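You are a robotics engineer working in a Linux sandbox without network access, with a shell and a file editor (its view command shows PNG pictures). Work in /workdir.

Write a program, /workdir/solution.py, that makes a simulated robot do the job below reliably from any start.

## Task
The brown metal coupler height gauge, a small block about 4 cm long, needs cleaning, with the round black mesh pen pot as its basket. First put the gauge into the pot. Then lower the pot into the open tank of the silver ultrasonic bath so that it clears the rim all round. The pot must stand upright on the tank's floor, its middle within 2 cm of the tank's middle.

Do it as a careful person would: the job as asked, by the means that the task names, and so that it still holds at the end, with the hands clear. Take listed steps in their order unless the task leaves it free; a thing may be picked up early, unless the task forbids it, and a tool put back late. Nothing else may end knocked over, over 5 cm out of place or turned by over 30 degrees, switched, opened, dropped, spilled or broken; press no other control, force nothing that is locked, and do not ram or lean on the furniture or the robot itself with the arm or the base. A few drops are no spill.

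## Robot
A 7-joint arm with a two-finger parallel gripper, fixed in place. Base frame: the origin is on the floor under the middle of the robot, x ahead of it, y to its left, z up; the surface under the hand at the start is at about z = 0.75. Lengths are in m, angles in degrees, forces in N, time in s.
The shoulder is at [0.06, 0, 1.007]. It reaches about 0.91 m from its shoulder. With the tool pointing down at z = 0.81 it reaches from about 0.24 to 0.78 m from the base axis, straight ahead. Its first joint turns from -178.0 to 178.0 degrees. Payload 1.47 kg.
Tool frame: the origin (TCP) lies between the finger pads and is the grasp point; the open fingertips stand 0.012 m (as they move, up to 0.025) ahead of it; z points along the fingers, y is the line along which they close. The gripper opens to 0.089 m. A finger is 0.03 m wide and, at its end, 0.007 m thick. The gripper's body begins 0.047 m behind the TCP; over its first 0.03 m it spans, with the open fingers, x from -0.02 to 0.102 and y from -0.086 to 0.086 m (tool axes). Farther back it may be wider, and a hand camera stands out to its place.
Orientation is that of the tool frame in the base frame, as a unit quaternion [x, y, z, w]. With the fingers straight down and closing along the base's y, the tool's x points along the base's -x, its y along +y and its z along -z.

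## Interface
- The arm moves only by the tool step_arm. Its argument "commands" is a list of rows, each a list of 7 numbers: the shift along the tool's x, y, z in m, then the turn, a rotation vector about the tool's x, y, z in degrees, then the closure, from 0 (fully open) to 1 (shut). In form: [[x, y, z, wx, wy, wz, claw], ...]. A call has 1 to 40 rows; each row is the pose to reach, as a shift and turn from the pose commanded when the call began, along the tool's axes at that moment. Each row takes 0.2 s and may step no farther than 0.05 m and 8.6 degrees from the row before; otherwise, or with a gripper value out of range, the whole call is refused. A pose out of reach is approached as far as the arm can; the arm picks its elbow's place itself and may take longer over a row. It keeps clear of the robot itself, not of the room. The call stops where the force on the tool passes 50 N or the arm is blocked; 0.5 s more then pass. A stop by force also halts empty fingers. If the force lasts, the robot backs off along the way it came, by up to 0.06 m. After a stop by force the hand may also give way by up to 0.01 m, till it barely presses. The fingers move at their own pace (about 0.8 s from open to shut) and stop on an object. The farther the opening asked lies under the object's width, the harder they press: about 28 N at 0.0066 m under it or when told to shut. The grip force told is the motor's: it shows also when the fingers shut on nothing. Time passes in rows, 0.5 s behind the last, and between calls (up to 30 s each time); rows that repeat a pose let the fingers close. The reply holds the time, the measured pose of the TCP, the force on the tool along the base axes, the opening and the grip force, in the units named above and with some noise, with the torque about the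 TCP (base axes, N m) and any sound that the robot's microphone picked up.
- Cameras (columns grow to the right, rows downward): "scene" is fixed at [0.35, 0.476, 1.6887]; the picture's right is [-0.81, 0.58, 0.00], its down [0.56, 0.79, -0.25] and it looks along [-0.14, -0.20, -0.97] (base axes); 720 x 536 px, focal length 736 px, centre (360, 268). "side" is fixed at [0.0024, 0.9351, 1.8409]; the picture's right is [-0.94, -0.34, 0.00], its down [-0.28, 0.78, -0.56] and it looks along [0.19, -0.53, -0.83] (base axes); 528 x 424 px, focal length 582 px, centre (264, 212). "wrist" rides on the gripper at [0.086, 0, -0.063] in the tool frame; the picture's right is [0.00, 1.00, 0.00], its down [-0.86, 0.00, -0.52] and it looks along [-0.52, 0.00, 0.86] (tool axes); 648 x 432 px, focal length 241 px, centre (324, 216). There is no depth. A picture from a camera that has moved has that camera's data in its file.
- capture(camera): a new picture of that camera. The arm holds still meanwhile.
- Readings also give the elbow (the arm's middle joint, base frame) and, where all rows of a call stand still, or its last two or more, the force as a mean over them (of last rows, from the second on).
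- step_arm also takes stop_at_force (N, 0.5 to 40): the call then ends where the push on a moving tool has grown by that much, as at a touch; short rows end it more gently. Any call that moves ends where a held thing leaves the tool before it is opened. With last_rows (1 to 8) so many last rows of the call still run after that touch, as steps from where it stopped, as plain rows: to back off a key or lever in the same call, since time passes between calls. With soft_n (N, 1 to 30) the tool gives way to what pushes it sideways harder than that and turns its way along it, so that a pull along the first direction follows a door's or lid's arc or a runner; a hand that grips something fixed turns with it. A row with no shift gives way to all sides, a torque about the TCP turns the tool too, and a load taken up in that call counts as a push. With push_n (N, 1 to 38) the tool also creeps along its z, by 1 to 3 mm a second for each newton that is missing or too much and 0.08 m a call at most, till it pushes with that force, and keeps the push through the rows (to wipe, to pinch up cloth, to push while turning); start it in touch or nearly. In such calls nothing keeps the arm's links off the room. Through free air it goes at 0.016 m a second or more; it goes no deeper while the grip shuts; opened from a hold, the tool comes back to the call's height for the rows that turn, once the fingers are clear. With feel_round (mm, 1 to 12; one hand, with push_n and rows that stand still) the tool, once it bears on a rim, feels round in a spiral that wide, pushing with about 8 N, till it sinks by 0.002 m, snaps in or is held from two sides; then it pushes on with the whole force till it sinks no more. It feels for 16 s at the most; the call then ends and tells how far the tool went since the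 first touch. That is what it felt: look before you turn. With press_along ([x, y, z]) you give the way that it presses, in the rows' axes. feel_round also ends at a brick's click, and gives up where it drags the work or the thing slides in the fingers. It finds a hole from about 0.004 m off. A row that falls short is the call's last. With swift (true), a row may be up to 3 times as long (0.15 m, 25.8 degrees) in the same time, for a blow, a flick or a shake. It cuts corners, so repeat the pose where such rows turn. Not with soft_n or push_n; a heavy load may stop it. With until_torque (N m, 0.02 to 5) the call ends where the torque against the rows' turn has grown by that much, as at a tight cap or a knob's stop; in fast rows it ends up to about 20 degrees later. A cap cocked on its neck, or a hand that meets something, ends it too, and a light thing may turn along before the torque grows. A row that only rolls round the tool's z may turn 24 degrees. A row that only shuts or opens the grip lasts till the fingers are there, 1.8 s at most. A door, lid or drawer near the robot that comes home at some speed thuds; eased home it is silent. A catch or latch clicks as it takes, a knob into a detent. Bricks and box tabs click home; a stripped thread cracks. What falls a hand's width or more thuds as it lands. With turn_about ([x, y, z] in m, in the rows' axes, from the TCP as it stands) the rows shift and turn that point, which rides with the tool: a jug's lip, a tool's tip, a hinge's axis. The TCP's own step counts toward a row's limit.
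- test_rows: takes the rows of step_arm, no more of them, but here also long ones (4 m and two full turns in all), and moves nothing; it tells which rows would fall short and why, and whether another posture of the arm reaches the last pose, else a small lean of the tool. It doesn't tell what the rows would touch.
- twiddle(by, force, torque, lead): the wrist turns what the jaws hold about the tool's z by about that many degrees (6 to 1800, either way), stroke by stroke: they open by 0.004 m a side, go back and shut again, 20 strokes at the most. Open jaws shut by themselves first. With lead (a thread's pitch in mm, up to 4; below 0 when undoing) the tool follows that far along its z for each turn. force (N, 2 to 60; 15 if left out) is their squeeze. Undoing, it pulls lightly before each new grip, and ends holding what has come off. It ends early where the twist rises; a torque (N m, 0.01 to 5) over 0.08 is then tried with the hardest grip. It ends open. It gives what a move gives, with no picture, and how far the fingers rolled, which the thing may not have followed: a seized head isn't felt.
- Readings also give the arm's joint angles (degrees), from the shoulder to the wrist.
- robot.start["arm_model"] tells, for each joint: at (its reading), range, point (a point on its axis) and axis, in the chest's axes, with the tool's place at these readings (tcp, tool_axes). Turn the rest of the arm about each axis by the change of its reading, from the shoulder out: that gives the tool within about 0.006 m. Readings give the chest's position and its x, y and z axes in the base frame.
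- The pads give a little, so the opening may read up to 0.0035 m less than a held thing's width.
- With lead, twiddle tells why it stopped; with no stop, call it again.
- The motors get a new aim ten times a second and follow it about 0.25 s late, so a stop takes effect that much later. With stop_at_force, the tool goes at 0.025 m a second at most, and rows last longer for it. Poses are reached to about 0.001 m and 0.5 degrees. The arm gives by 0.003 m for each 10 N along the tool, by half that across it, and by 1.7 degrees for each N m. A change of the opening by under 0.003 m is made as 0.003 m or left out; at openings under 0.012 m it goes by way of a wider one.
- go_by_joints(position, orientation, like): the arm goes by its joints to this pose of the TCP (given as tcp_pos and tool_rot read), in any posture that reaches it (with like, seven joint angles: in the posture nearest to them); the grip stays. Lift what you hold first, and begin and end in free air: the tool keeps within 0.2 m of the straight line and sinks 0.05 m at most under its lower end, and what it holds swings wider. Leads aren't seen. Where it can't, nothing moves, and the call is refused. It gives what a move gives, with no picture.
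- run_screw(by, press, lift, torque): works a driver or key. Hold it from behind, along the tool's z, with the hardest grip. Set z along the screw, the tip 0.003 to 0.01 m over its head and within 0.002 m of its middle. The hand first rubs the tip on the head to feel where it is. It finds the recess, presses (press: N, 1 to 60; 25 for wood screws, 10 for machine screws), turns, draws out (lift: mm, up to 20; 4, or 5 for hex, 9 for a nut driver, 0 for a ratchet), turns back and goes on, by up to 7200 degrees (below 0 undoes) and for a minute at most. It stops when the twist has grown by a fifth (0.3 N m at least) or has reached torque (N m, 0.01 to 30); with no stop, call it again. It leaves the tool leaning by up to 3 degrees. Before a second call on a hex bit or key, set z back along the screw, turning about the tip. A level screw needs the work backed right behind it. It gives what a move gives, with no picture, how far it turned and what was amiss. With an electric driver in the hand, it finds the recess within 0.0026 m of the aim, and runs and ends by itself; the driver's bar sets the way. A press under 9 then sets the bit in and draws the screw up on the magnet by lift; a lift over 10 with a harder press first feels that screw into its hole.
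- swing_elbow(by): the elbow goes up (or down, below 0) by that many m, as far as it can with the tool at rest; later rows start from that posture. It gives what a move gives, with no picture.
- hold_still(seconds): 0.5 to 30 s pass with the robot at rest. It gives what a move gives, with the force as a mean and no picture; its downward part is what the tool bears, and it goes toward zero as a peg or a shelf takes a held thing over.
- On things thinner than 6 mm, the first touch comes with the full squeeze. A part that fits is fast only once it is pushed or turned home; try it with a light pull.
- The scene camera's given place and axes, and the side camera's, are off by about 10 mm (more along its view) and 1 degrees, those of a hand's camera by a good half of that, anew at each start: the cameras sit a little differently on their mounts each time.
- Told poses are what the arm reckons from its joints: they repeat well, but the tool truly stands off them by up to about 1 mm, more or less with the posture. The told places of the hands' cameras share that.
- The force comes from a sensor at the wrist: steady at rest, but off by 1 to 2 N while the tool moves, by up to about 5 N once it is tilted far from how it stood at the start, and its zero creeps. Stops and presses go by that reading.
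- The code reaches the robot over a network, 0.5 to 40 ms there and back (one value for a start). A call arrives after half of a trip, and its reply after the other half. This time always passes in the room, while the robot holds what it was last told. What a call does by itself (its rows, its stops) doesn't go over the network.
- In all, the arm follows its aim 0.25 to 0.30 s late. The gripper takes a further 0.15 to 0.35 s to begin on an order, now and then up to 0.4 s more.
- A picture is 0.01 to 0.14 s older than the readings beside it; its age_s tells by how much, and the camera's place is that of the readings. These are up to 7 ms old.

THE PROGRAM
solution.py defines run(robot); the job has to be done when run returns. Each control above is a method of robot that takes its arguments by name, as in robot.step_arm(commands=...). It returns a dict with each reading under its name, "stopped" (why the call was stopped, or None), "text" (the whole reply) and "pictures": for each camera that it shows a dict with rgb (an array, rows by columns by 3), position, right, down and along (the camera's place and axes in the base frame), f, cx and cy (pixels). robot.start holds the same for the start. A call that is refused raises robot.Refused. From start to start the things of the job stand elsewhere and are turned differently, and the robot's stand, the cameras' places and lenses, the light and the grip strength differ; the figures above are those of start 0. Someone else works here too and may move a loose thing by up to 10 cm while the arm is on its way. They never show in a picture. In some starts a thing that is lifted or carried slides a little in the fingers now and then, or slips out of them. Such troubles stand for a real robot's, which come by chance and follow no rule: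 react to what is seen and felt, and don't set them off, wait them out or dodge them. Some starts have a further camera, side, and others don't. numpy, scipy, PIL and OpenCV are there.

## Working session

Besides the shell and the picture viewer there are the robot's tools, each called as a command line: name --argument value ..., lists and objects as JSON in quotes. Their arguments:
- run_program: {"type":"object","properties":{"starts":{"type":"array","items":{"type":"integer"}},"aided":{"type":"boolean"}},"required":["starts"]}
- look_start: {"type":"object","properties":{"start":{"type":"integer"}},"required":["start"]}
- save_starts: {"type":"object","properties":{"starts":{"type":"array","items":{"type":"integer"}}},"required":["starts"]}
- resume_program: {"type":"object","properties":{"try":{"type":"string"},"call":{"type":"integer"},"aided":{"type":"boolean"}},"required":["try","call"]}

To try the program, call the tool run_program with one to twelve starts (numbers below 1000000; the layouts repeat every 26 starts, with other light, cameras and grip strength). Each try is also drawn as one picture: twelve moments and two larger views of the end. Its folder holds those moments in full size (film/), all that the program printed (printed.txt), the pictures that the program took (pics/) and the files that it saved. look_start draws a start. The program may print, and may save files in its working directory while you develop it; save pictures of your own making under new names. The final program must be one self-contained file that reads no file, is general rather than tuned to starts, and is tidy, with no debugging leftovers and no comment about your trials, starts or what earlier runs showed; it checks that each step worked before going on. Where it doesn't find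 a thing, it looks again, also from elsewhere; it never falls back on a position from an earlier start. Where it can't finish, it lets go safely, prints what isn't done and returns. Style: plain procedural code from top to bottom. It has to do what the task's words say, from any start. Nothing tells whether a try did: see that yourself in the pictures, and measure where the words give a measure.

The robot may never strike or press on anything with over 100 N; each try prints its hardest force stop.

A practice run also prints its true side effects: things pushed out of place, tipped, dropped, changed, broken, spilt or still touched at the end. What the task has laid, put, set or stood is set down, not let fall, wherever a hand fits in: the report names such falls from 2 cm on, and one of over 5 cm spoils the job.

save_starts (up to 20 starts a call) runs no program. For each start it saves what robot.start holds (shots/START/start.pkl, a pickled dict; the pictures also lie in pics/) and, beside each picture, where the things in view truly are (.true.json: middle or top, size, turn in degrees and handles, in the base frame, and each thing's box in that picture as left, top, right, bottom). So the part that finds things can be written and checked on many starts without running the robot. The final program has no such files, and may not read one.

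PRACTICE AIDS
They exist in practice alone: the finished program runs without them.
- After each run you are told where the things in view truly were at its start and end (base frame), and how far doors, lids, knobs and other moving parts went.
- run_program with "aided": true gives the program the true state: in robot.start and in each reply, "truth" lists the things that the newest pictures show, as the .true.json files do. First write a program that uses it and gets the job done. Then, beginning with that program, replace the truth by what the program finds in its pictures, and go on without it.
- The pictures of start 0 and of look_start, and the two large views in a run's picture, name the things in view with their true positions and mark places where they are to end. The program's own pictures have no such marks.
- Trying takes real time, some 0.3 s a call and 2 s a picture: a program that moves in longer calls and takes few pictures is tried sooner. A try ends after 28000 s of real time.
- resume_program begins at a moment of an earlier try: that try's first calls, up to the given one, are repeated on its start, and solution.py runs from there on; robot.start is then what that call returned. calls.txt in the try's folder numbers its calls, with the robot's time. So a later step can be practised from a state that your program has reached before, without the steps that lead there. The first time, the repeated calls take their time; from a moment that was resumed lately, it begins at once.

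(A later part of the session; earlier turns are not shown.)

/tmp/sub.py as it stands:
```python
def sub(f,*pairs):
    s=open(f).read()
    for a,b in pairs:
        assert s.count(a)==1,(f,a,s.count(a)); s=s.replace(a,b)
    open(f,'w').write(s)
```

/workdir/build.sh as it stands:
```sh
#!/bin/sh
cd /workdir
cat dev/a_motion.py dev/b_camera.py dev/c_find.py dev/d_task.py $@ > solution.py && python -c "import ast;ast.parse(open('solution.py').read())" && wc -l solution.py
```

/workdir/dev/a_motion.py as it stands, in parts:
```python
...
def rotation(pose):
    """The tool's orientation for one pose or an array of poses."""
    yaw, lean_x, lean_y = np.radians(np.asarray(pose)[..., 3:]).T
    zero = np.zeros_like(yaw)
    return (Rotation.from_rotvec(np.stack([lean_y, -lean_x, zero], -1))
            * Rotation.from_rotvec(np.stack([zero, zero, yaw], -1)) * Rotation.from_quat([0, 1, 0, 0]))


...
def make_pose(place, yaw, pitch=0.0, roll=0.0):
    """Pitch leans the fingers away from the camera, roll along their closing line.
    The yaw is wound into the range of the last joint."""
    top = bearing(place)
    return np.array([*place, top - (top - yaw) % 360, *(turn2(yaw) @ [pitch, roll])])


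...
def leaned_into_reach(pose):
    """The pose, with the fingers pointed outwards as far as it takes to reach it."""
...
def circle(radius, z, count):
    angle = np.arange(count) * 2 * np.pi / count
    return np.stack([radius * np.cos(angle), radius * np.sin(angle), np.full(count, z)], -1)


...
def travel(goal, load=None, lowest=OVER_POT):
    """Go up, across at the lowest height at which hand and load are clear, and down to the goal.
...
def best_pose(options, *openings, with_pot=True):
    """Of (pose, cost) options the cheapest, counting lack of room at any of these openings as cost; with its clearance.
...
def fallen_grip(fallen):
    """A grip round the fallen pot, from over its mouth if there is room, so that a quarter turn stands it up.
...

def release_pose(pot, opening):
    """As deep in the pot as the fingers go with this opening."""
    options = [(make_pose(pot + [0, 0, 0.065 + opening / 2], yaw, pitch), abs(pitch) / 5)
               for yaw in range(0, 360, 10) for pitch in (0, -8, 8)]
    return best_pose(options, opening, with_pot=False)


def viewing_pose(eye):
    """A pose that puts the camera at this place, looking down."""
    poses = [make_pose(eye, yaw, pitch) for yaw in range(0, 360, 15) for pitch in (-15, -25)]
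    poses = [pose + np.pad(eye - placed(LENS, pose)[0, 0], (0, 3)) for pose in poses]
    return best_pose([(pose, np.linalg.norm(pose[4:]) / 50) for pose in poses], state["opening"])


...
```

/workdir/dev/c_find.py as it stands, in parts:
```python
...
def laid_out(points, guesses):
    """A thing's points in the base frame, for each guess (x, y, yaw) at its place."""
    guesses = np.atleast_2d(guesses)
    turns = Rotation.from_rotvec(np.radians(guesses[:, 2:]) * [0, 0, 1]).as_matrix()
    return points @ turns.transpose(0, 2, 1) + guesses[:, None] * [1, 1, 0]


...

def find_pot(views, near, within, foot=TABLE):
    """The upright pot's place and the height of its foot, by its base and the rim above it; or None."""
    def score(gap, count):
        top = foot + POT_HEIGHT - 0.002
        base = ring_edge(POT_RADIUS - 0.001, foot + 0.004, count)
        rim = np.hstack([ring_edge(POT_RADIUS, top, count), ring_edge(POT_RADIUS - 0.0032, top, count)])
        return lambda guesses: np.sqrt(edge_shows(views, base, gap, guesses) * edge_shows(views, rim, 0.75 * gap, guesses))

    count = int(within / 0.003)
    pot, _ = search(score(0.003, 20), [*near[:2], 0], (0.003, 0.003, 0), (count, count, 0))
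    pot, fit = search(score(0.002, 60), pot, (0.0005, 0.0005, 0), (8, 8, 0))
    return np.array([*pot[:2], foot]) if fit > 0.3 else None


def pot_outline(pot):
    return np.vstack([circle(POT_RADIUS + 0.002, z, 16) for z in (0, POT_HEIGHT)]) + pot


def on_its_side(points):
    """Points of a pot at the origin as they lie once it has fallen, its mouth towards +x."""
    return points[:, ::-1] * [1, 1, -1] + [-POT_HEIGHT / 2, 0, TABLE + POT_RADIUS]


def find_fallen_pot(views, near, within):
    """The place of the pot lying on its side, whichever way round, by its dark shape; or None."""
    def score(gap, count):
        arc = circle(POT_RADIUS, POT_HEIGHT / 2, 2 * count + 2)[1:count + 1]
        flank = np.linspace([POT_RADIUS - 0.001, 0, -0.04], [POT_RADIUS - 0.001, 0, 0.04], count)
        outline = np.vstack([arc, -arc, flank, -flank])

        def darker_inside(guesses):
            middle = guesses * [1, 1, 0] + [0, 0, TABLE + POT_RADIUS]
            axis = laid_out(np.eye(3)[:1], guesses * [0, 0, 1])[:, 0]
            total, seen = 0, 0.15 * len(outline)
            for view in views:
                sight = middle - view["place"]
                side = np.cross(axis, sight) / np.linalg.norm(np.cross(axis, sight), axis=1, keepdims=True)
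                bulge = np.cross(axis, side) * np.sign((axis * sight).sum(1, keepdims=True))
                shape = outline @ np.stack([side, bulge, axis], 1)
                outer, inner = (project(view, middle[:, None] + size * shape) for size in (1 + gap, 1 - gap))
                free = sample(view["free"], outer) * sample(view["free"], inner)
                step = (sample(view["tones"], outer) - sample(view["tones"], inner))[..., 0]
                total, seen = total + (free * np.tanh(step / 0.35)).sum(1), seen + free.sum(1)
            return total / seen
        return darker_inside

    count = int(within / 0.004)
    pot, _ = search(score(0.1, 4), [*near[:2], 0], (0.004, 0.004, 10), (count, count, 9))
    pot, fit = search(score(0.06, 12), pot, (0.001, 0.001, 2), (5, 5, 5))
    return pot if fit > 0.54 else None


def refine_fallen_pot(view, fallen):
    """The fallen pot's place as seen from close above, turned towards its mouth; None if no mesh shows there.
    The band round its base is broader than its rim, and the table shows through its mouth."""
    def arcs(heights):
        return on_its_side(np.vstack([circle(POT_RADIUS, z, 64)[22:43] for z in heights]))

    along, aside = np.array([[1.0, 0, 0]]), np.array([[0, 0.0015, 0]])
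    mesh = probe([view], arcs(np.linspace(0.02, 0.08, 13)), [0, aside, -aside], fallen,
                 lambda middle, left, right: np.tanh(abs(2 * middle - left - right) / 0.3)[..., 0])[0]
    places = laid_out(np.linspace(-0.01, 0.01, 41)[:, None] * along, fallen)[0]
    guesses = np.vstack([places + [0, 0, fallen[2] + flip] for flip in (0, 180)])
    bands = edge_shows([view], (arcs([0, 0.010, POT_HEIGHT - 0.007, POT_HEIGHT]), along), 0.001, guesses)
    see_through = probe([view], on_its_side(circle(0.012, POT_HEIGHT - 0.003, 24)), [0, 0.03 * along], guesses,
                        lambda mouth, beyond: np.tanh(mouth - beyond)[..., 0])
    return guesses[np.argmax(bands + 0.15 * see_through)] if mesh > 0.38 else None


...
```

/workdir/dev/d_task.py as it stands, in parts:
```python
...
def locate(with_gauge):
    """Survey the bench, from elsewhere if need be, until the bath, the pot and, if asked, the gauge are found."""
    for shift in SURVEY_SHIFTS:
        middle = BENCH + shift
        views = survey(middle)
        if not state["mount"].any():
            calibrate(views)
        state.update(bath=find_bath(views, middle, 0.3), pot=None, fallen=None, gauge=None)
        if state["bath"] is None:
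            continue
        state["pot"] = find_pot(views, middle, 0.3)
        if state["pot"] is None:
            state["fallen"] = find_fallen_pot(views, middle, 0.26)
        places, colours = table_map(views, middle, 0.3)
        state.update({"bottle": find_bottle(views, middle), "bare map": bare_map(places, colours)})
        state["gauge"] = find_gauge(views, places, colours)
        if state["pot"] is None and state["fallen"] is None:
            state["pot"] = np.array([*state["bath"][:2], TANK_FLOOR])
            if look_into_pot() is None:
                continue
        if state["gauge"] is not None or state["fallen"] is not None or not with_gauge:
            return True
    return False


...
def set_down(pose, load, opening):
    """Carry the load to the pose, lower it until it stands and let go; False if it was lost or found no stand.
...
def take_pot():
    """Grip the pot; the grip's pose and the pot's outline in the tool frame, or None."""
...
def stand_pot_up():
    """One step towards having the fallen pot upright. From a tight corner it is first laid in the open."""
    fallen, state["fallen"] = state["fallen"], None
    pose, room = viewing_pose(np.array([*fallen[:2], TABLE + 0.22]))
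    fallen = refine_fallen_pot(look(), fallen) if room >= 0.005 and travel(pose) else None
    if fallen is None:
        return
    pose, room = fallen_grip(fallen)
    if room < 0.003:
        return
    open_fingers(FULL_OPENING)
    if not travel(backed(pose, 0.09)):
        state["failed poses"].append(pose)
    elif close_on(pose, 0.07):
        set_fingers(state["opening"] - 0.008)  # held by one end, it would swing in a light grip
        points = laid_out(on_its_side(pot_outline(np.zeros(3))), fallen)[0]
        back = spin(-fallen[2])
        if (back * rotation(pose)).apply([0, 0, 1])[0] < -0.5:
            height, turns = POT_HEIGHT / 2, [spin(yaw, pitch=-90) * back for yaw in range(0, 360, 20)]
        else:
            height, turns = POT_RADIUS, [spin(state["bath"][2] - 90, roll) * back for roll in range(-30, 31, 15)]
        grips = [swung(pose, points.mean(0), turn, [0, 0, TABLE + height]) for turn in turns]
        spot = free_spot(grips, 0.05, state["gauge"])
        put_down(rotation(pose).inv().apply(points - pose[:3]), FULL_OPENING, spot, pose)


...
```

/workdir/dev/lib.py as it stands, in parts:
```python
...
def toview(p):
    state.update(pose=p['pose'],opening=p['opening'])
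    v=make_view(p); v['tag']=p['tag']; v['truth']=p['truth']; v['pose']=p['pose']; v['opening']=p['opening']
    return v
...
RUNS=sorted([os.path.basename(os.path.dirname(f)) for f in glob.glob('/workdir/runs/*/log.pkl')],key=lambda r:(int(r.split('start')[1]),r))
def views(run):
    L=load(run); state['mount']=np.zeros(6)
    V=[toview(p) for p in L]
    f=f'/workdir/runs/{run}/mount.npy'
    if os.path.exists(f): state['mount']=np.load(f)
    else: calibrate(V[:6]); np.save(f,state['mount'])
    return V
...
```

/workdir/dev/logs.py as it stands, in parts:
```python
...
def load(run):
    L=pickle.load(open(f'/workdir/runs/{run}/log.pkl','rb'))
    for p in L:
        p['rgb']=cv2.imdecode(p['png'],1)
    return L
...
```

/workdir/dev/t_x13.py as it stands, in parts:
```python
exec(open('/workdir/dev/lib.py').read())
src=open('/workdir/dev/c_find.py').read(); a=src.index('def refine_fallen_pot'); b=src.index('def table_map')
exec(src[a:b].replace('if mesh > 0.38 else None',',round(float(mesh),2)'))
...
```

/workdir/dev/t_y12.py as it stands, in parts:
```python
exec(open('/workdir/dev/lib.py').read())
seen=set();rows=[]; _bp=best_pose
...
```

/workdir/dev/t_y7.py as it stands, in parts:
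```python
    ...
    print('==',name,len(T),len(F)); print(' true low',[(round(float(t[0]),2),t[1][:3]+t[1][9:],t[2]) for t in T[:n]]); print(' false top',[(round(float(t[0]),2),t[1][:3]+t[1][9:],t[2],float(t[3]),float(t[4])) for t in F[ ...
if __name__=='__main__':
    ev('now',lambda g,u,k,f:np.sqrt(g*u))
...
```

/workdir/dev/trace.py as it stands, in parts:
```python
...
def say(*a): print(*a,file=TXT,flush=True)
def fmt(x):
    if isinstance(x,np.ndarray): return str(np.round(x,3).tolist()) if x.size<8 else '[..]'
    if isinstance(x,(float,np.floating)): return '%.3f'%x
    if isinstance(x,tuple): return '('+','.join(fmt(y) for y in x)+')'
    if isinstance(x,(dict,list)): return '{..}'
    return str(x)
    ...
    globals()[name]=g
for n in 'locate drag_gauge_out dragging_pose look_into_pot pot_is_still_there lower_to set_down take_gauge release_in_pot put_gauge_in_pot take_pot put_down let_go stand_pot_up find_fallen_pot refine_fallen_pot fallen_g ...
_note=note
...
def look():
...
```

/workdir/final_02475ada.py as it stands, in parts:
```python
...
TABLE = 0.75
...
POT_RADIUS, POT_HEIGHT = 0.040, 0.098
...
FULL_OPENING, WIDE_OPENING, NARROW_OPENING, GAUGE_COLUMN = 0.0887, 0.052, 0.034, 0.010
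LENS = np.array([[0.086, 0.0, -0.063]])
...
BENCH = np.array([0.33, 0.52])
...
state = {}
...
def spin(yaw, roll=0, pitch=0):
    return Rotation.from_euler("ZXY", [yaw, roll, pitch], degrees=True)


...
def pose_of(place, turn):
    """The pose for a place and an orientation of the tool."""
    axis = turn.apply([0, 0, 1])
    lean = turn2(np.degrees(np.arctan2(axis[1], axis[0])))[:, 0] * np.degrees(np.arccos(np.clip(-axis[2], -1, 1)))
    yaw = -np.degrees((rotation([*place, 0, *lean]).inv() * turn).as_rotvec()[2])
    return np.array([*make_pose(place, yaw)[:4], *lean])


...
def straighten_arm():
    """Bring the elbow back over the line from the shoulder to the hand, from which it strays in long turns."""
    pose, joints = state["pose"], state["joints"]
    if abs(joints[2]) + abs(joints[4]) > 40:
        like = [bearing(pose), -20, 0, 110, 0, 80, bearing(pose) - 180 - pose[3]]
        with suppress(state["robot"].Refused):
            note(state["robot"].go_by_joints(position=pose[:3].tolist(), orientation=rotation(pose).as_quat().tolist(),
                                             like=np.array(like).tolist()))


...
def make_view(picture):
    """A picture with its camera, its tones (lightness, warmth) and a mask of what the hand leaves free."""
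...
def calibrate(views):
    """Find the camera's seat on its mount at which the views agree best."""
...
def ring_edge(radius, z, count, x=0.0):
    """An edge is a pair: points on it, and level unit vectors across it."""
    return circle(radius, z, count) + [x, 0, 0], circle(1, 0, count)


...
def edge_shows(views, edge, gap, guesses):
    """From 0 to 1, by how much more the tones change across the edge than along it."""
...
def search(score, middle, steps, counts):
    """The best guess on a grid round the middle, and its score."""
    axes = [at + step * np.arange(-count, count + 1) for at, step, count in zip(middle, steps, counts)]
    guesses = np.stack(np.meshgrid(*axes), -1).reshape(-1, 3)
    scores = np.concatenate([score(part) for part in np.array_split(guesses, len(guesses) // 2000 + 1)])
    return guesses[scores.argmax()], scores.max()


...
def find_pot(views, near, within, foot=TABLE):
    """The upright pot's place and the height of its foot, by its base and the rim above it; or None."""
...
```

View /tmp/sheet123.png

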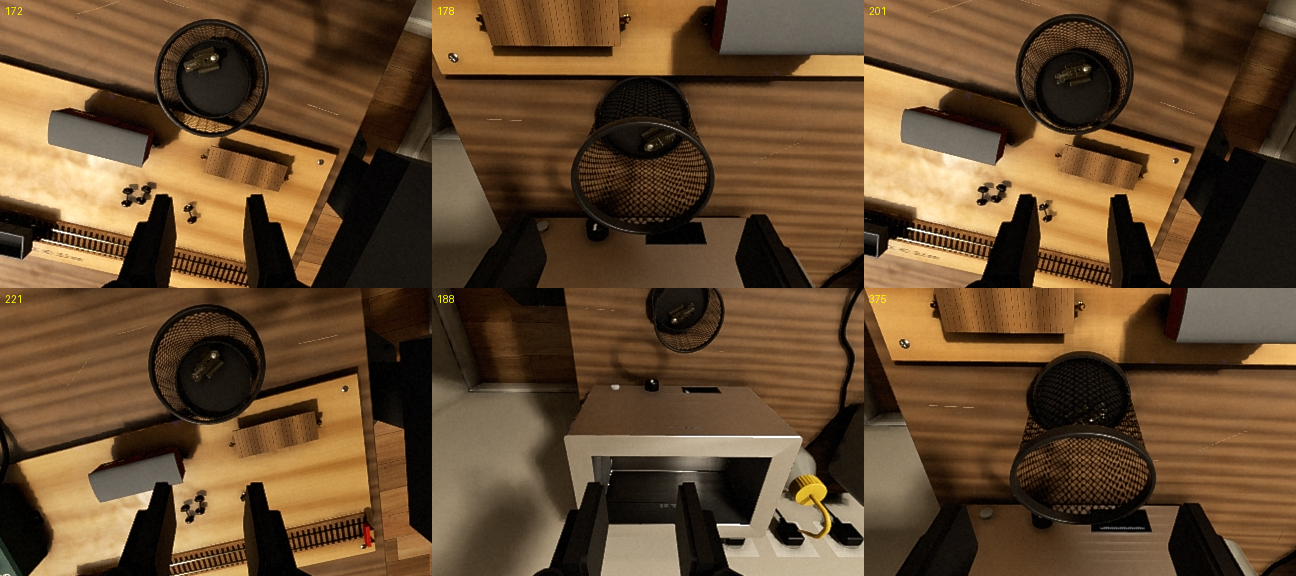

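```bash
cd /workdir && grep -H "slip at" runs/0[3-5]*/printed.txt | sed 's/runs\///; s/\/printed.txt:slip at//' | awk '{print $1,$2,$3,$4,$NF}' | grep -v gauge | paste - - - ; cat dev/logs.py; cat /tmp/sub.py; nproc
```

```text
030_start70 [0.233, 0.445, 0.965, ['lower_pot_into_tank']	030_start70 [0.222, 0.358, 0.862, ['stand_pot_up']	030_start70 [0.218, 0.426, 0.868, ['stand_pot_up']
030_start73 [0.324, 0.423, 0.94, ['lower_pot_into_tank']	039_start70 [0.219, 0.335, 0.859, ['stand_pot_up']	039_start70 [0.208, 0.33, 0.87, ['stand_pot_up']
039_start70 [0.256, 0.574, 0.864, ['stand_pot_up']	039_start70 [0.264, 0.573, 0.875, ['stand_pot_up']	040_start70 [0.218, 0.33, 0.859, ['stand_pot_up']
040_start70 [0.216, 0.326, 0.871, ['stand_pot_up']	040_start70 [0.229, 0.53, 0.868, ['stand_pot_up']	040_start70 [0.231, 0.443, 0.857, ['stand_pot_up']
040_start70 [0.233, 0.487, 0.892, ['stand_pot_up']	040_start70 [0.245, 0.425, 0.912, ['stand_pot_up']	041_start79 [0.261, 0.53, 0.959, ['lower_pot_into_tank']
041_start79 [0.271, 0.664, 0.899, ['lower_pot_into_tank']	043_start33 [0.284, 0.502, 0.863, ['stand_pot_up']	044_start55 [0.335, 0.508, 0.979, ['lower_pot_into_tank']
045_start55 [0.29, 0.511, 0.9, ['stand_pot_up']	045_start55 [0.296, 0.533, 0.906, ['lower_pot_into_tank']	046_start33 [0.246, 0.464, 0.887, ['stand_pot_up']
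046_start33 [0.247, 0.431, 0.882, ['stand_pot_up']	046_start33 [0.258, 0.603, 0.893, ['lower_pot_into_tank']	047_start82 [0.289, 0.413, 0.904, ['lower_pot_into_tank']
047_start82 [0.291, 0.413, 0.97, ['lower_pot_into_tank']	047_start82 [0.244, 0.496, 0.883, ['stand_pot_up']	047_start82 [0.248, 0.503, 0.875, ['stand_pot_up']
047_start86 [0.29, 0.405, 0.901, ['lower_pot_into_tank']	047_start86 [0.286, 0.404, 0.906, ['lower_pot_into_tank']	051_start90 [0.34, 0.396, 0.902, ['lower_pot_into_tank']
052_start90 [0.341, 0.396, 1.008, ['lower_pot_into_tank']	053_start99 [0.324, 0.425, 0.945, ['lower_pot_into_tank']	
import pickle, cv2, numpy as np, glob
def load(run):
    L=pickle.load(open(f'/workdir/runs/{run}/log.pkl','rb'))
    for p in L:
        p['rgb']=cv2.imdecode(p['png'],1)
    return L
def montage(ims,n,out,sc=1.0,labels=None):
    ims=[i.copy() if i.ndim==3 else np.dstack([i]*3) for i in ims]
    h=max(i.shape[0] for i in ims); w=max(i.shape[1] for i in ims)
    ims=[cv2.copyMakeBorder(i,0,h-i.shape[0],0,w-i.shape[1],0) for i in ims]
    if labels:
        for i,l in zip(ims,labels): cv2.putText(i,str(l),(3,14),0,0.5,(0,255,0),1)
    while len(ims)%n: ims.append(np.zeros_like(ims[0]))
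    m=np.vstack([np.hstack(ims[i:i+n]) for i in range(0,len(ims),n)])
    cv2.imwrite(out,cv2.resize(m,None,fx=sc,fy=sc,interpolation=cv2.INTER_CUBIC if sc>1 else cv2.INTER_AREA)[...,::-1])
def sub(f,*pairs):
    s=open(f).read()
    for a,b in pairs:
        assert s.count(a)==1,(f,a,s.count(a)); s=s.replace(a,b)
    open(f,'w').write(s)
2
```

```bash
cd /workdir && cat > dev/t_lean.py <<'E'
exec(open('/workdir/dev/lib.py').read())
import json
from PIL import Image
def picview(run,n,opening=NARROW_OPENING):
    j=json.load(open(f'/workdir/runs/{run}/pics/{n:03d}_wrist.json')); j['rgb']=np.array(Image.open(f'/workdir/runs/{run}/pics/{n:03d}_wrist.png').convert('RGB'))
    C=np.array([[0,1,0],[-0.857,0,-0.515],[-0.515,0,0.857]]); A=np.array([j[k] for k in ('right','down','along')])
    R=Rotation.from_matrix(A.T@C); state.update(pose=pose_of(np.array(j['position'])-R.apply(LENS[0]),R),opening=opening)
    return make_view(j)
def picnums(run): return [int(os.path.basename(f)[:3]) for f in sorted(glob.glob(f'/workdir/runs/{run}/pics/*_wrist.json'))][1:]
def tipped(points, tilt):
    turn = spin(0, pitch=tilt)
    middle = TABLE + np.abs(turn.as_matrix()[2]) @ [POT_RADIUS, 0, POT_HEIGHT / 2]
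    return turn.apply(points - [0, 0, POT_HEIGHT / 2]) + [0, 0, middle]
def sc(views,tilt,gap,count,lift=0):
    top=POT_HEIGHT-0.002
    base = ring_edge(POT_RADIUS - 0.001, 0.004, count)
    rim = np.hstack([ring_edge(POT_RADIUS, top, count), ring_edge(POT_RADIUS - 0.0032, top, count)])
    base,rim=[(tipped(e[0],tilt)+[0,0,lift],e[1]) for e in (base,rim)]
    return lambda g: np.sqrt(edge_shows(views, base, gap, g) * edge_shows(views, rim, 0.75 * gap, g))
def fit(views,near,tilt,lift=0):
    p,_=search(sc(views,tilt,0.003,20,lift),[*near[:2],0],(0.003,0.003,15),(5,5,12 if tilt else 0))
    return search(sc(views,tilt,0.002,60,lift),p,(0.001,0.001,4),(2,2,2 if tilt else 0))
if __name__=='__main__':
    run='062_start123'; N=picnums(run); state['mount']=np.zeros(6)
    V=[picview(run,n) for n in N[:6]]; calibrate(V)
    for first in (4,159,188,207,227,246):
        k=N.index(first); V=[picview(run,n) for n in N[k:k+6]]
        t=time.time(); p=find_pot(V,BENCH,0.3); print(first,p,time.time()-t)
        near=p if p is not None else [0.19,0.47]
        for tilt in (0,3,6,9,12,15,20):
            t=time.time(); g,f=fit(V,near,tilt); print('   ',tilt,g,round(f,3),round(time.time()-t,2))
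    for n,o in ((172,NARROW_OPENING),(201,NARROW_OPENING),(221,NARROW_OPENING),(375,FULL_OPENING)):
        V=[picview(run,n,o)]; print(n,[ (tilt,)+tuple(np.round(x,3) for x in fit(V,[0.19,0.47],tilt)) for tilt in (0,6,9,12)])
E
python dev/t_lean.py
```

```text
4 [0.202 0.497 0.75 ] 2.855027914047241
    0 [0.202 0.497 0.   ] 0.449 0.02
    3 [  0.205   0.495 157.   ] 0.457 0.22
    6 [  0.206   0.496 146.   ] 0.421 0.23
    9 [  0.207   0.494 139.   ] 0.348 0.23
    12 [  0.207   0.494 142.   ] 0.284 0.22
    15 [  0.208   0.494 146.   ] 0.229 0.23
    20 [  0.2     0.508 -71.   ] 0.194 0.25
159 [0.191  0.4795 0.75  ] 2.8998024463653564
    0 [0.191  0.4795 0.    ] 0.445 0.02
    3 [  0.194    0.4775 154.    ] 0.463 0.24
    6 [  0.195    0.4775 131.    ] 0.424 0.24
    9 [  0.196    0.4765 143.    ] 0.345 0.24
    12 [  0.197    0.4765 150.    ] 0.276 0.22
    15 [  0.197    0.4755 143.    ] 0.215 0.23
    20 [  0.207    0.4755 -11.    ] 0.175 0.23
188 [0.192  0.4685 0.75  ] 2.9889485836029053
    0 [0.192  0.4685 0.    ] 0.303 0.02
    3 [ 0.19    0.4675 37.    ] 0.372 0.23
    6 [ 0.192   0.4675 26.    ] 0.448 0.23
    9 [0.189  0.4705 7.    ] 0.43 0.24
    12 [ 0.188   0.4705 -8.    ] 0.424 0.23
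    15 [ 0.189   0.4705 -4.    ] 0.341 0.24
    20 [ 0.204   0.4635 -7.    ] 0.209 0.24
207 [0.1915 0.4675 0.75  ] 3.049145221710205
    0 [0.1915 0.4675 0.    ] 0.306 0.02
    3 [ 0.1935  0.4685 26.    ] 0.374 0.24
    6 [ 0.1915  0.4675 26.    ] 0.443 0.25
    9 [0.1895 0.4695 0.    ] 0.45 0.27
    12 [0.1895 0.4705 4.    ] 0.413 0.24
    15 [0.1895 0.4705 0.    ] 0.348 0.26
    20 [0.2045 0.4645 4.    ] 0.213 0.25
227 None 2.820528745651245
    0 [0.192 0.468 0.   ] 0.29 0.02
    3 [ 0.191  0.468 15.   ] 0.369 0.22
    6 [ 0.192  0.468 22.   ] 0.438 0.24
    9 [0.189 0.47  0.   ] 0.451 0.26
    12 [ 0.188  0.471 -8.   ] 0.424 0.26
    15 [ 0.189  0.47  -4.   ] 0.333 0.25
    20 [ 0.205  0.463 -7.   ] 0.209 0.24
246 [0.1905 0.467  0.75  ] 3.132643699645996
    0 [0.1905 0.467  0.    ] 0.326 0.02
    3 [ 0.1905  0.468  26.    ] 0.397 0.24
    6 [ 0.1915  0.468  26.    ] 0.445 0.25
    9 [ 0.1935  0.467  26.    ] 0.41 0.25
    12 [0.1895 0.47   8.    ] 0.408 0.25
    15 [0.1905 0.47   4.    ] 0.333 0.24
    20 [0.1975 0.471  8.    ] 0.229 0.23
172 [(0, array([0.191, 0.48 , 0.   ]), np.float32(0.475)), (6, array([  0.194,   0.478, 131.   ]), np.float32(0.465)), (9, array([  0.193,   0.478, 142.   ]), np.float32(0.355)), (12, array([ 0.183,  0.476, 30.   ]), np.float32(0.311))]
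201 [(0, array([0.192, 0.469, 0.   ]), np.float32(0.271)), (6, array([ 0.192,  0.469, 15.   ]), np.float32(0.467)), (9, array([0.189, 0.47 , 0.   ]), np.float32(0.45)), (12, array([0.189, 0.47 , 4.   ]), np.float32(0.374))]
221 [(0, array([0.192, 0.469, 0.   ]), np.float32(0.251)), (6, array([ 0.192,  0.469, 23.   ]), np.float32(0.435)), (9, array([0.19, 0.47, 4.  ]), np.float32(0.427)), (12, array([ 0.189,  0.467, 22.   ]), np.float32(0.375))]
375 [(0, array([0.187, 0.468, 0.   ]), np.float32(0.168)), (6, array([0.191, 0.469, 0.   ]), np.float32(0.326)), (9, array([0.189, 0.468, 0.   ]), np.float32(0.333)), (12, array([ 0.189,  0.469, 11.   ]), np.float32(0.309))]
```

```bash
cd /workdir && cp -r dev /tmp/dev_before_lean && python - <<'E'
exec(open('/tmp/sub.py').read())
import re
c='dev/c_find.py'; d='dev/d_task.py'; a='dev/a_motion.py'
s=open(c).read()
i=s.index('def find_pot('); j=s.index('def find_fallen_pot(')
s=s[:i]+'''def pot_outline(pot):
    return np.vstack([circle(POT_RADIUS + 0.002, z, 16) for z in (0, POT_HEIGHT)]) + pot


def tipped(points, tilt):
    """Points of a pot at the origin as they lie on the table once it has tipped by so much towards +x."""
    turn = spin(0, pitch=tilt)
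    middle = TABLE + np.abs(turn.as_matrix()[2]) @ [POT_RADIUS, 0, POT_HEIGHT / 2]
    return turn.apply(points - [0, 0, POT_HEIGHT / 2]) + [0, 0, middle]


def pot_score(views, gap, count, foot=TABLE, tilt=0):
    """A score for guesses at the standing pot's place, by its base and the rim above it."""
    base = ring_edge(POT_RADIUS - 0.001, 0.004, count)
    rim = np.hstack([ring_edge(radius, POT_HEIGHT - 0.002, count) for radius in (POT_RADIUS, POT_RADIUS - 0.0032)])
    base, rim = ((tipped(points, tilt) + [0, 0, foot - TABLE], across) for points, across in (base, rim))
    return lambda guesses: np.sqrt(edge_shows(views, base, gap, guesses) * edge_shows(views, rim, 0.75 * gap, guesses))


def find_pot(views, near, within, foot=TABLE):
    """The upright pot's place and the height of its foot, or None."""
    count = int(within / 0.003)
    pot, _ = search(pot_score(views, 0.003, 20, foot), [*near[:2], 0], (0.003, 0.003, 0), (count, count, 0))
    pot, fit = search(pot_score(views, 0.002, 60, foot), pot, (0.0005, 0.0005, 0), (8, 8, 0))
    return np.array([*pot[:2], foot]) if fit > 0.3 else None


def find_leaning_pot(views, near, within):
    """The place and tilt of the pot where it stands with one side on something; no place if it is not seen to."""
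    count, rim = int(within / 0.004), ring_edge(POT_RADIUS, TABLE + POT_HEIGHT + 0.002, 30)
    near, _ = search(lambda guesses: edge_shows(views, rim, 0.004, guesses),
                     [*near[:2], 0], (0.004, 0.004, 0), (count, count, 0))
    places, fits = {}, {}
    for tilt in (0, 6, 9, 12, 15, 18):
        pot, _ = search(pot_score(views, 0.003, 20, tilt=tilt), near, (0.003, 0.003, 15), (7, 7, 12))
        places[tilt], fits[tilt] = search(pot_score(views, 0.002, 60, tilt=tilt), pot, (0.001, 0.001, 4), (2, 2, 2))
    tilt = max(fits, key=fits.get)
    return (places[tilt] if fits[tilt] > max(0.3, fits[0] + 0.05) else None), tilt


'''+s[j:]
s=s.replace("on_its_side(np.vstack([circle(POT_RADIUS, z, 64)[22:43] for z in heights]))","tipped(np.vstack([circle(POT_RADIUS, z, 64)[22:43] for z in heights]), 90)")
s=s.replace("on_its_side(circle(0.012, POT_HEIGHT - 0.003, 24))","tipped(circle(0.012, POT_HEIGHT - 0.003, 24), 90)")
open(c,'w').write(s)
E
grep -n "on_its_side\|fallen" dev/[a-d]_*.py | cut -c1-150
cat > dev/t_lean2.py <<'E'
exec(open('/workdir/dev/lib.py').read())
_search=search; F=[]
def search(*a):
    r=_search(*a); F.append(r[1]); return r
sel=sys.argv[1:]
for run in RUNS:
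    if sel and run[:3] not in sel: continue
    try: V=views(run)
    except Exception as e: continue
    k=0; seen=set()
    while k+6<=len(V):
        if all(v['tag']=='survey' for v in V[k:k+6]):
            S=V[k:k+6]; k+=6; T=S[-1]['truth'].get('pen pot')
            if not T: continue
            key=tuple(np.round(T['centre'],2))
            if key in seen: continue
            seen.add(key); F.clear()
            p,t=find_leaning_pot(S,BENCH,0.3); f=np.array(F[2::2])
            print(run,k,'true',np.round(T['centre'],3),T.get('tilt'),'->',None if p is None else np.round(p,3),t,np.round(f,2),'margin %.3f'%(f[1:].max()-f[0]),flush=True)
        else: k+=1
E
(timeout 550 python dev/t_lean2.py 047 044 045 043 > /tmp/l1.txt &  timeout 550 python dev/t_lean2.py 053 030 041 046 > /tmp/l2.txt; wait); cat /tmp/l1.txt /tmp/l2.txt | awk '{print}' | sed 's/_start/_/; s/true//; s/margin//' | cut -c1-130
```

```text
dev/a_motion.py:6:(x, y, yaw), the pot (x, y, height of its foot) and a fallen pot (x, y, the way its mouth points).
dev/a_motion.py:366:def fallen_grip(fallen):
dev/a_motion.py:367:    """A grip round the fallen pot, from over its mouth if there is room, so that a quarter turn stands it up.
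dev/a_motion.py:372:        place = laid_out(np.array([[along, 0, TABLE + POT_RADIUS]]), fallen)[0, 0]
dev/a_motion.py:373:        options += [(backed(pose_of(place, spin(fallen[2], roll, pitch) * rotation([0, 0, 0, flip, 0, 0])), 0.004),
dev/c_find.py:119:def find_fallen_pot(views, near, within):
dev/c_find.py:148:def refine_fallen_pot(view, fallen):
dev/c_find.py:149:    """The fallen pot's place as seen from close above, turned towards its mouth; None if no mesh shows there.
dev/c_find.py:155:    mesh = probe([view], arcs(np.linspace(0.02, 0.08, 13)), [0, aside, -aside], fallen,
dev/c_find.py:157:    places = laid_out(np.linspace(-0.01, 0.01, 41)[:, None] * along, fallen)[0]
dev/c_find.py:158:    guesses = np.vstack([places + [0, 0, fallen[2] + flip] for flip in (0, 180)])
dev/c_find.py:265:    if state["fallen"] is not None:
dev/c_find.py:266:        wood |= np.linalg.norm(places[..., :2] - state["fallen"][:2], axis=-1) < 0.07
dev/d_task.py:25:        state.update(bath=find_bath(views, middle, 0.3), pot=None, fallen=None, gauge=None)
dev/d_task.py:30:            state["fallen"] = find_fallen_pot(views, middle, 0.26)
dev/d_task.py:34:        if state["pot"] is None and state["fallen"] is None:
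dev/d_task.py:38:        if state["gauge"] is not None or state["fallen"] is not None or not with_gauge:
dev/d_task.py:220:    """One step towards having the fallen pot upright. From a tight corner it is first laid in the open."""
dev/d_task.py:221:    fallen, state["fallen"] = state["fallen"], None
dev/d_task.py:222:    pose, room = viewing_pose(np.array([*fallen[:2], TABLE + 0.22]))
dev/d_task.py:223:    fallen = refine_fallen_pot(look(), fallen) if room >= 0.005 and travel(pose) else None
dev/d_task.py:224:    if fallen is None:
dev/d_task.py:226:    pose, room = fallen_grip(fallen)
dev/d_task.py:234:        points = laid_out(on_its_side(pot_outline(np.zeros(3))), fallen)[0]
dev/d_task.py:235:        back = spin(-fallen[2])
dev/d_task.py:280:        if state["pot"] is None and state["fallen"] is None and not locate(with_gauge=False):
dev/d_task.py:282:        if state["fallen"] is not None:
dev/d_task.py:305:                  "fallen": None, "gauge": None, "loaded": False, "seated": False, "failed poses": []})
046_33 6  [0.247 0.485 0.789] 90 -> None 18 [0.04 0.04 0.07 0.07 0.09 0.11]  0.072
046_33 13  [0.25  0.452 0.789] 90 -> None 18 [0.05 0.04 0.07 0.07 0.1  0.11]  0.061
```

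```bash
cd /workdir && ls runs/*/log.pkl | cut -c6-8 | uniq -c | paste -s; python - <<'E'
exec(open('/workdir/dev/lib.py').read())
print(len(RUNS)); 
r=[x for x in RUNS if x.startswith('053')][0]
V=views(r); print([v['tag'] for v in V][:10], V[5]['truth'].keys())
E
```

```text
      6 010	     12 011	      4 012	     12 013	      1 018	      1 019	     12 020	      1 021	      1 022	     12 023	      4 024	      3 025	      3 026	      1 027	     12 028	      8 029	      4 030	      1 031	      1 032	      1 033	      1 034	      1 035	      1 036	      1 037	      1 038	      1 039	      1 040	      8 041	      1 042	      1 043	      1 044	      1 045	      1 046	     10 047	      1 048	      1 049	      1 050	      1 051	      1 052	     10 053
145
['survey', 'survey', 'survey', 'survey', 'survey', 'survey', 'look_into_pot', 'gauge_is_still_there', 'gauge_is_still_there', 'look_into_pot'] dict_keys(['brown height gauge', 'pen pot', 'bath', 'ultrasonic bath timer knob', 'ultrasonic bath', 'flat wagon', 'ultrasonic bath power button', 'goods van', 'wheelset', 'wash bottle', 'ultrasonic bath plug', 'ultrasonic bath cord', 'label printer power button', 'throttle power key', 'direction slider', 'throttle cord'])
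```

```bash
cd /workdir && cat > /tmp/q.py <<'E'
exec(open('/workdir/dev/lib.py').read())
r=[x for x in RUNS if x.startswith('053')][0]
t=time.time(); V=views(r); print(time.time()-t)
t=time.time(); print(find_leaning_pot(V[:6],BENCH,0.3),time.time()-t)
E
timeout 200 python /tmp/q.py; wc -l /tmp/l1.txt /tmp/l2.txt; uptime
```

```text
0.35478878021240234
(None, 0) 3.0893216133117676
  0 /tmp/l1.txt
  2 /tmp/l2.txt
  2 total
 04:30:58 up 10:56,  0 users,  load average: 2.59, 3.12, 1.88
```

```bash
cd /workdir && cat > dev/t_lean2.py <<'E'
exec(open('/workdir/dev/lib.py').read())
cv2.setNumThreads(1)
_search=search; F=[]
def search(*a):
    r=_search(*a); F.append(r[1]); return r
sel=sys.argv[1:]
for run in RUNS:
    if sel and run[:3] not in sel: continue
    L=load(run); state['mount']=np.zeros(6)
    f=f'/workdir/runs/{run}/mount.npy'
    if os.path.exists(f): state['mount']=np.load(f)
    else: calibrate([toview(p) for p in L[:6]]); np.save(f,state['mount'])
    k=0; seen=set()
    while k+6<=len(L):
        if all(v['tag']=='survey' for v in L[k:k+6]):
            S=L[k:k+6]; k+=6; T=S[-1]['truth'].get('pen pot')
            if not T: continue
            key=tuple(np.round(T['centre'],2))
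            if key in seen: continue
            seen.add(key); F.clear()
            p,t=find_leaning_pot([toview(p) for p in S],BENCH,0.3); f=np.array(F[2::2])
            print(run,k,np.round(T['centre'],3),T.get('tilt'),'->',None if p is None else np.round(p,3),t,np.round(f,2),'%.3f'%(f[1:].max()-f[0]),flush=True)
        else: k+=1
E
export OMP_NUM_THREADS=1 OPENBLAS_NUM_THREADS=1; time (timeout 500 python dev/t_lean2.py 047 044 045 043 028 029 > /tmp/l1.txt &  timeout 500 python dev/t_lean2.py 053 030 041 046 023 040 > /tmp/l2.txt; wait); cat /tmp/l1.txt /tmp/l2.txt > /tmp/l.txt; wc -l /tmp/l.txt; echo upright; grep "\] [012] ->" /tmp/l.txt | sort -k1 | awk '{print $NF}' | sort -n | tail -8 | paste -s;  grep "\] [012] ->" /tmp/l.txt | grep -v None; echo others; grep -v "\] [012] ->" /tmp/l.txt | cut -c1-130
```

```text
130 /tmp/l.txt
upright
-0.018	-0.015	-0.015	-0.013	-0.008	-0.007	0.010	0.040
others
043_start33 6 [0.29  0.465 0.789] 90 -> None 18 [0.03 0.03 0.06 0.09 0.1  0.1 ] 0.072
043_start33 13 [0.308 0.476 0.789] 91 -> None 18 [0.02 0.03 0.04 0.07 0.09 0.11] 0.089
043_start33 20 [0.261 0.672 0.807] 13 -> [  0.259   0.672 -60.   ] 15 [0.3  0.39 0.43 0.43 0.47 0.37] 0.169
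028_start55 27 [0.312 0.54  0.789] 91 -> None 18 [0.04 0.05 0.06 0.06 0.08 0.09] 0.055
028_start55 33 [0.294 0.541 0.789] 91 -> None 18 [0.04 0.06 0.07 0.08 0.09 0.09] 0.059
044_start55 6 [0.312 0.54  0.789] 91 -> None 18 [0.06 0.1  0.13 0.11 0.12 0.13] 0.073
044_start55 13 [0.294 0.546 0.789] 91 -> None 9 [0.02 0.04 0.07 0.06 0.06 0.06] 0.047
045_start55 6 [0.29  0.545 0.789] 91 -> None 15 [0.04 0.06 0.06 0.07 0.08 0.08] 0.047
045_start55 13 [0.304 0.521 0.789] 90 -> None 18 [0.03 0.06 0.08 0.08 0.08 0.09] 0.052
028_start59 36 [0.284 0.455 0.789] 91 -> None 15 [0.03 0.03 0.06 0.06 0.1  0.08] 0.066
028_start59 42 [0.265 0.605 0.789] 90 -> None 18 [0.04 0.05 0.06 0.08 0.09 0.1 ] 0.063
047_start82 124 [0.242 0.527 0.789] 90 -> None 6 [0.16 0.2  0.18 0.15 0.11 0.1 ] 0.044
047_start82 131 [0.247 0.532 0.789] 90 -> None 6 [0.16 0.21 0.18 0.15 0.12 0.11] 0.044
047_start82 138 [0.251 0.523 0.789] 90 -> None 6 [0.17 0.21 0.17 0.15 0.12 0.09] 0.041
046_start33 6 [0.247 0.485 0.789] 90 -> None 18 [0.04 0.   0.07 0.06 0.08 0.09] 0.059
046_start33 13 [0.25  0.452 0.789] 90 -> None 18 [0.05 0.05 0.06 0.06 0.09 0.1 ] 0.048
046_start33 20 [0.25  0.438 0.789] 90 -> None 18 [0.02 0.05 0.06 0.07 0.09 0.1 ] 0.077
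046_start33 27 [0.27  0.604 0.79 ] 90 -> None 9 [0.04 0.03 0.1  0.08 0.1  0.09] 0.065
023_start49 43 [0.324 0.642 0.789] 90 -> None 15 [0.03 0.05 0.11 0.11 0.12 0.11] 0.096
023_start49 55 [0.26  0.628 0.789] 90 -> None 6 [0.16 0.17 0.16 0.15 0.14 0.13] 0.011
023_start49 61 [0.263 0.625 0.789] 90 -> None 6 [0.16 0.18 0.16 0.16 0.14 0.14] 0.014
023_start49 67 [0.237 0.629 0.789] 90 -> None 9 [0.16 0.15 0.17 0.14 0.14 0.13] 0.011
030_start70 73 [0.222 0.353 0.789] 90 -> None 18 [0.01 0.07 0.09 0.1  0.11 0.11] 0.094
030_start70 112 [0.22  0.465 0.789] 90 -> None 0 [0.24 0.21 0.17 0.13 0.13 0.14] -0.028
030_start70 124 [0.222 0.486 0.799] 180 -> None 0 [0.33 0.26 0.24 0.21 0.22 0.22] -0.073
040_start70 6 [0.222 0.353 0.789] 90 -> None 12 [0.15 0.17 0.18 0.2  0.18 0.16] 0.054
040_start70 69 [0.233 0.567 0.789] 90 -> None 18 [0.04 0.08 0.1  0.1  0.11 0.13] 0.088
040_start70 83 [0.238 0.571 0.789] 90 -> None 0 [0.23 0.22 0.17 0.16 0.14 0.14] -0.007
040_start70 90 [0.234 0.486 0.789] 91 -> None 0 [0.23 0.22 0.17 0.17 0.14 0.15] -0.010
040_start70 111 [0.234 0.484 0.789] 90 -> None 0 [0.23 0.22 0.17 0.15 0.15 0.14] -0.004
040_start70 118 [0.235 0.487 0.789] 90 -> None 0 [0.23 0.23 0.17 0.16 0.16 0.16] -0.003
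040_start70 132 [0.244 0.458 0.789] 90 -> None 12 [0.15 0.18 0.19 0.21 0.19 0.18] 0.053
030_start73 21 [0.334 0.517 0.789] 90 -> None 18 [0.03 0.07 0.08 0.07 0.09 0.09] 0.056
030_start73 27 [0.331 0.677 0.789] 90 -> None 18 [0.02 0.05 0.07 0.08 0.07 0.09] 0.063
030_start73 33 [0.306 0.679 0.789] 90 -> None 18 [0.03 0.06 0.07 0.08 0.09 0.1 ] 0.070
041_start79 27 [0.266 0.642 0.789] 90 -> None 18 [0.   0.07 0.08 0.09 0.11 0.13] 0.126
041_start79 34 [0.341 0.701 0.789] 90 -> None 18 [0.06 0.05 0.07 0.05 0.11 0.11] 0.047
041_start79 41 [0.273 0.665 0.789] 90 -> None 9 [0.15 0.15 0.16 0.15 0.13 0.13] 0.011
real	6m8.307s
user	9m17.136s
sys	0m44.848s
```

```bash
cd /workdir && grep " 0.040$" /tmp/l.txt; python - <<'E'
exec(open('/tmp/sub.py').read())
c='dev/c_find.py'; d='dev/d_task.py'; a='dev/a_motion.py'
sub(c,("fits[0] + 0.05)","fits[0] + 0.06)"),
 ('''    if state["fallen"] is not None:
        wood |=''','''    if state["fallen"] is not None and state["tilt"] == 90:
        wood |='''))
sub(a,('''(x, y, yaw), the pot (x, y, height of its foot) and a fallen pot (x, y, the way its mouth points).
All of them''','''(x, y, yaw), the pot (x, y, height of its foot) and a fallen pot (x, y, the way its mouth points),
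which lies at a tilt of 90 degrees or leans at a smaller one.
All of them'''),
('''def release_pose(''','''def leaning_grip(fallen, tilt):
    """A grip round the leaning pot, under its rim and along its axis, at best with both fingers level."""
    place = laid_out(tipped(np.array([[0, 0, POT_HEIGHT - 0.021]]), tilt), fallen)[0, 0]
    options = [(pose_of(place, spin(fallen[2], pitch=tilt - upright) * rotation([0, 0, 0, yaw, 0, 0])),
                abs(np.sin(np.radians(yaw))) * (1 + abs(upright)) + abs(upright) / 10)
               for yaw in range(0, 360, 10) for upright in (0, -7, 7, 14)]
    return best_pose(options, FULL_OPENING)


def release_pose('''))
sub(d,('''        state["pot"] = find_pot(views, middle, 0.3)
        if state["pot"] is None:
            state["fallen"] = find_fallen_pot(views, middle, 0.26)
''','''        state["fallen"], state["tilt"] = find_leaning_pot(views, middle, 0.3)
        if state["fallen"] is None:
            state["pot"] = find_pot(views, middle, 0.3)
            if state["pot"] is None:
                state.update(fallen=find_fallen_pot(views, middle, 0.26), tilt=90)
'''),
('''    fallen, state["fallen"] = state["fallen"], None
    pose, room = viewing_pose(np.array([*fallen[:2], TABLE + 0.22]))
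    fallen = refine_fallen_pot(look(), fallen) if room >= 0.005 and travel(pose) else None
    if fallen is None:
        return
    pose, room = fallen_grip(fallen)
''','''    fallen, tilt, state["fallen"] = state["fallen"], state["tilt"], None
    if tilt == 90:
        pose, room = viewing_pose(np.array([*fallen[:2], TABLE + 0.22]))
        fallen = refine_fallen_pot(look(), fallen) if room >= 0.005 and travel(pose) else None
        if fallen is None:
            return
    pose, room = fallen_grip(fallen) if tilt == 90 else leaning_grip(fallen, tilt)
'''),
("laid_out(on_its_side(pot_outline(np.zeros(3))), fallen)[0]","laid_out(tipped(pot_outline(np.zeros(3)), tilt), fallen)[0]"),
('''        if (back * rotation(pose)).apply([0, 0, 1])[0] < -0.5:
            height, turns = POT_HEIGHT / 2, [spin(yaw, pitch=-90) * back''','''        if tilt < 90 or (back * rotation(pose)).apply([0, 0, 1])[0] < -0.5:
            height, turns = POT_HEIGHT / 2, [spin(yaw, pitch=-tilt) * back'''),
('''"fallen": None, "gauge": None, "loaded"''','''"fallen": None, "tilt": 0, "gauge": None, "loaded"'''))
sub('dev/trace.py',("find_fallen_pot refine","find_leaning_pot leaning_grip find_fallen_pot refine"))
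E
cat > dev/p_lean.py <<'E'

_lower=lower_pot_into_tank
def lower_pot_into_tank():
    # staging: set the pot down on the baseboard's edge or on the cord
    if state.get('staged'): return _lower()
    held=take_pot()
    if held is None: return
    pose,outline=held
    van=np.array(TR['goods van']['centre']); mode=int(round(abs(TR['pen pot']['yaw'])))%4
    edge=van[0]+0.045
    xy=[(edge+0.032,van[1]-0.085),(edge+0.018,van[1]-0.085),(edge+0.025,van[1]+0.1),(edge+0.008,van[1]-0.085)][mode]
    to=leaned_into_reach(make_pose([*xy,pose[2]+0.012],0))
    state['staged']=set_down(to,outline,FULL_OPENING)
    print('staged',state['staged'],'mode',mode,fmt(to)); say('STAGED',state['staged'],mode)
E
./build.sh dev/trace.py dev/p_lean.py; awk 'length>125' dev/[a-d]_*.py
```

```text
023_start50 46 [0.496 0.515 0.859] 0 -> None 18 [0.06 0.06 0.06 0.06 0.07 0.1 ] 0.040
1157 solution.py
```

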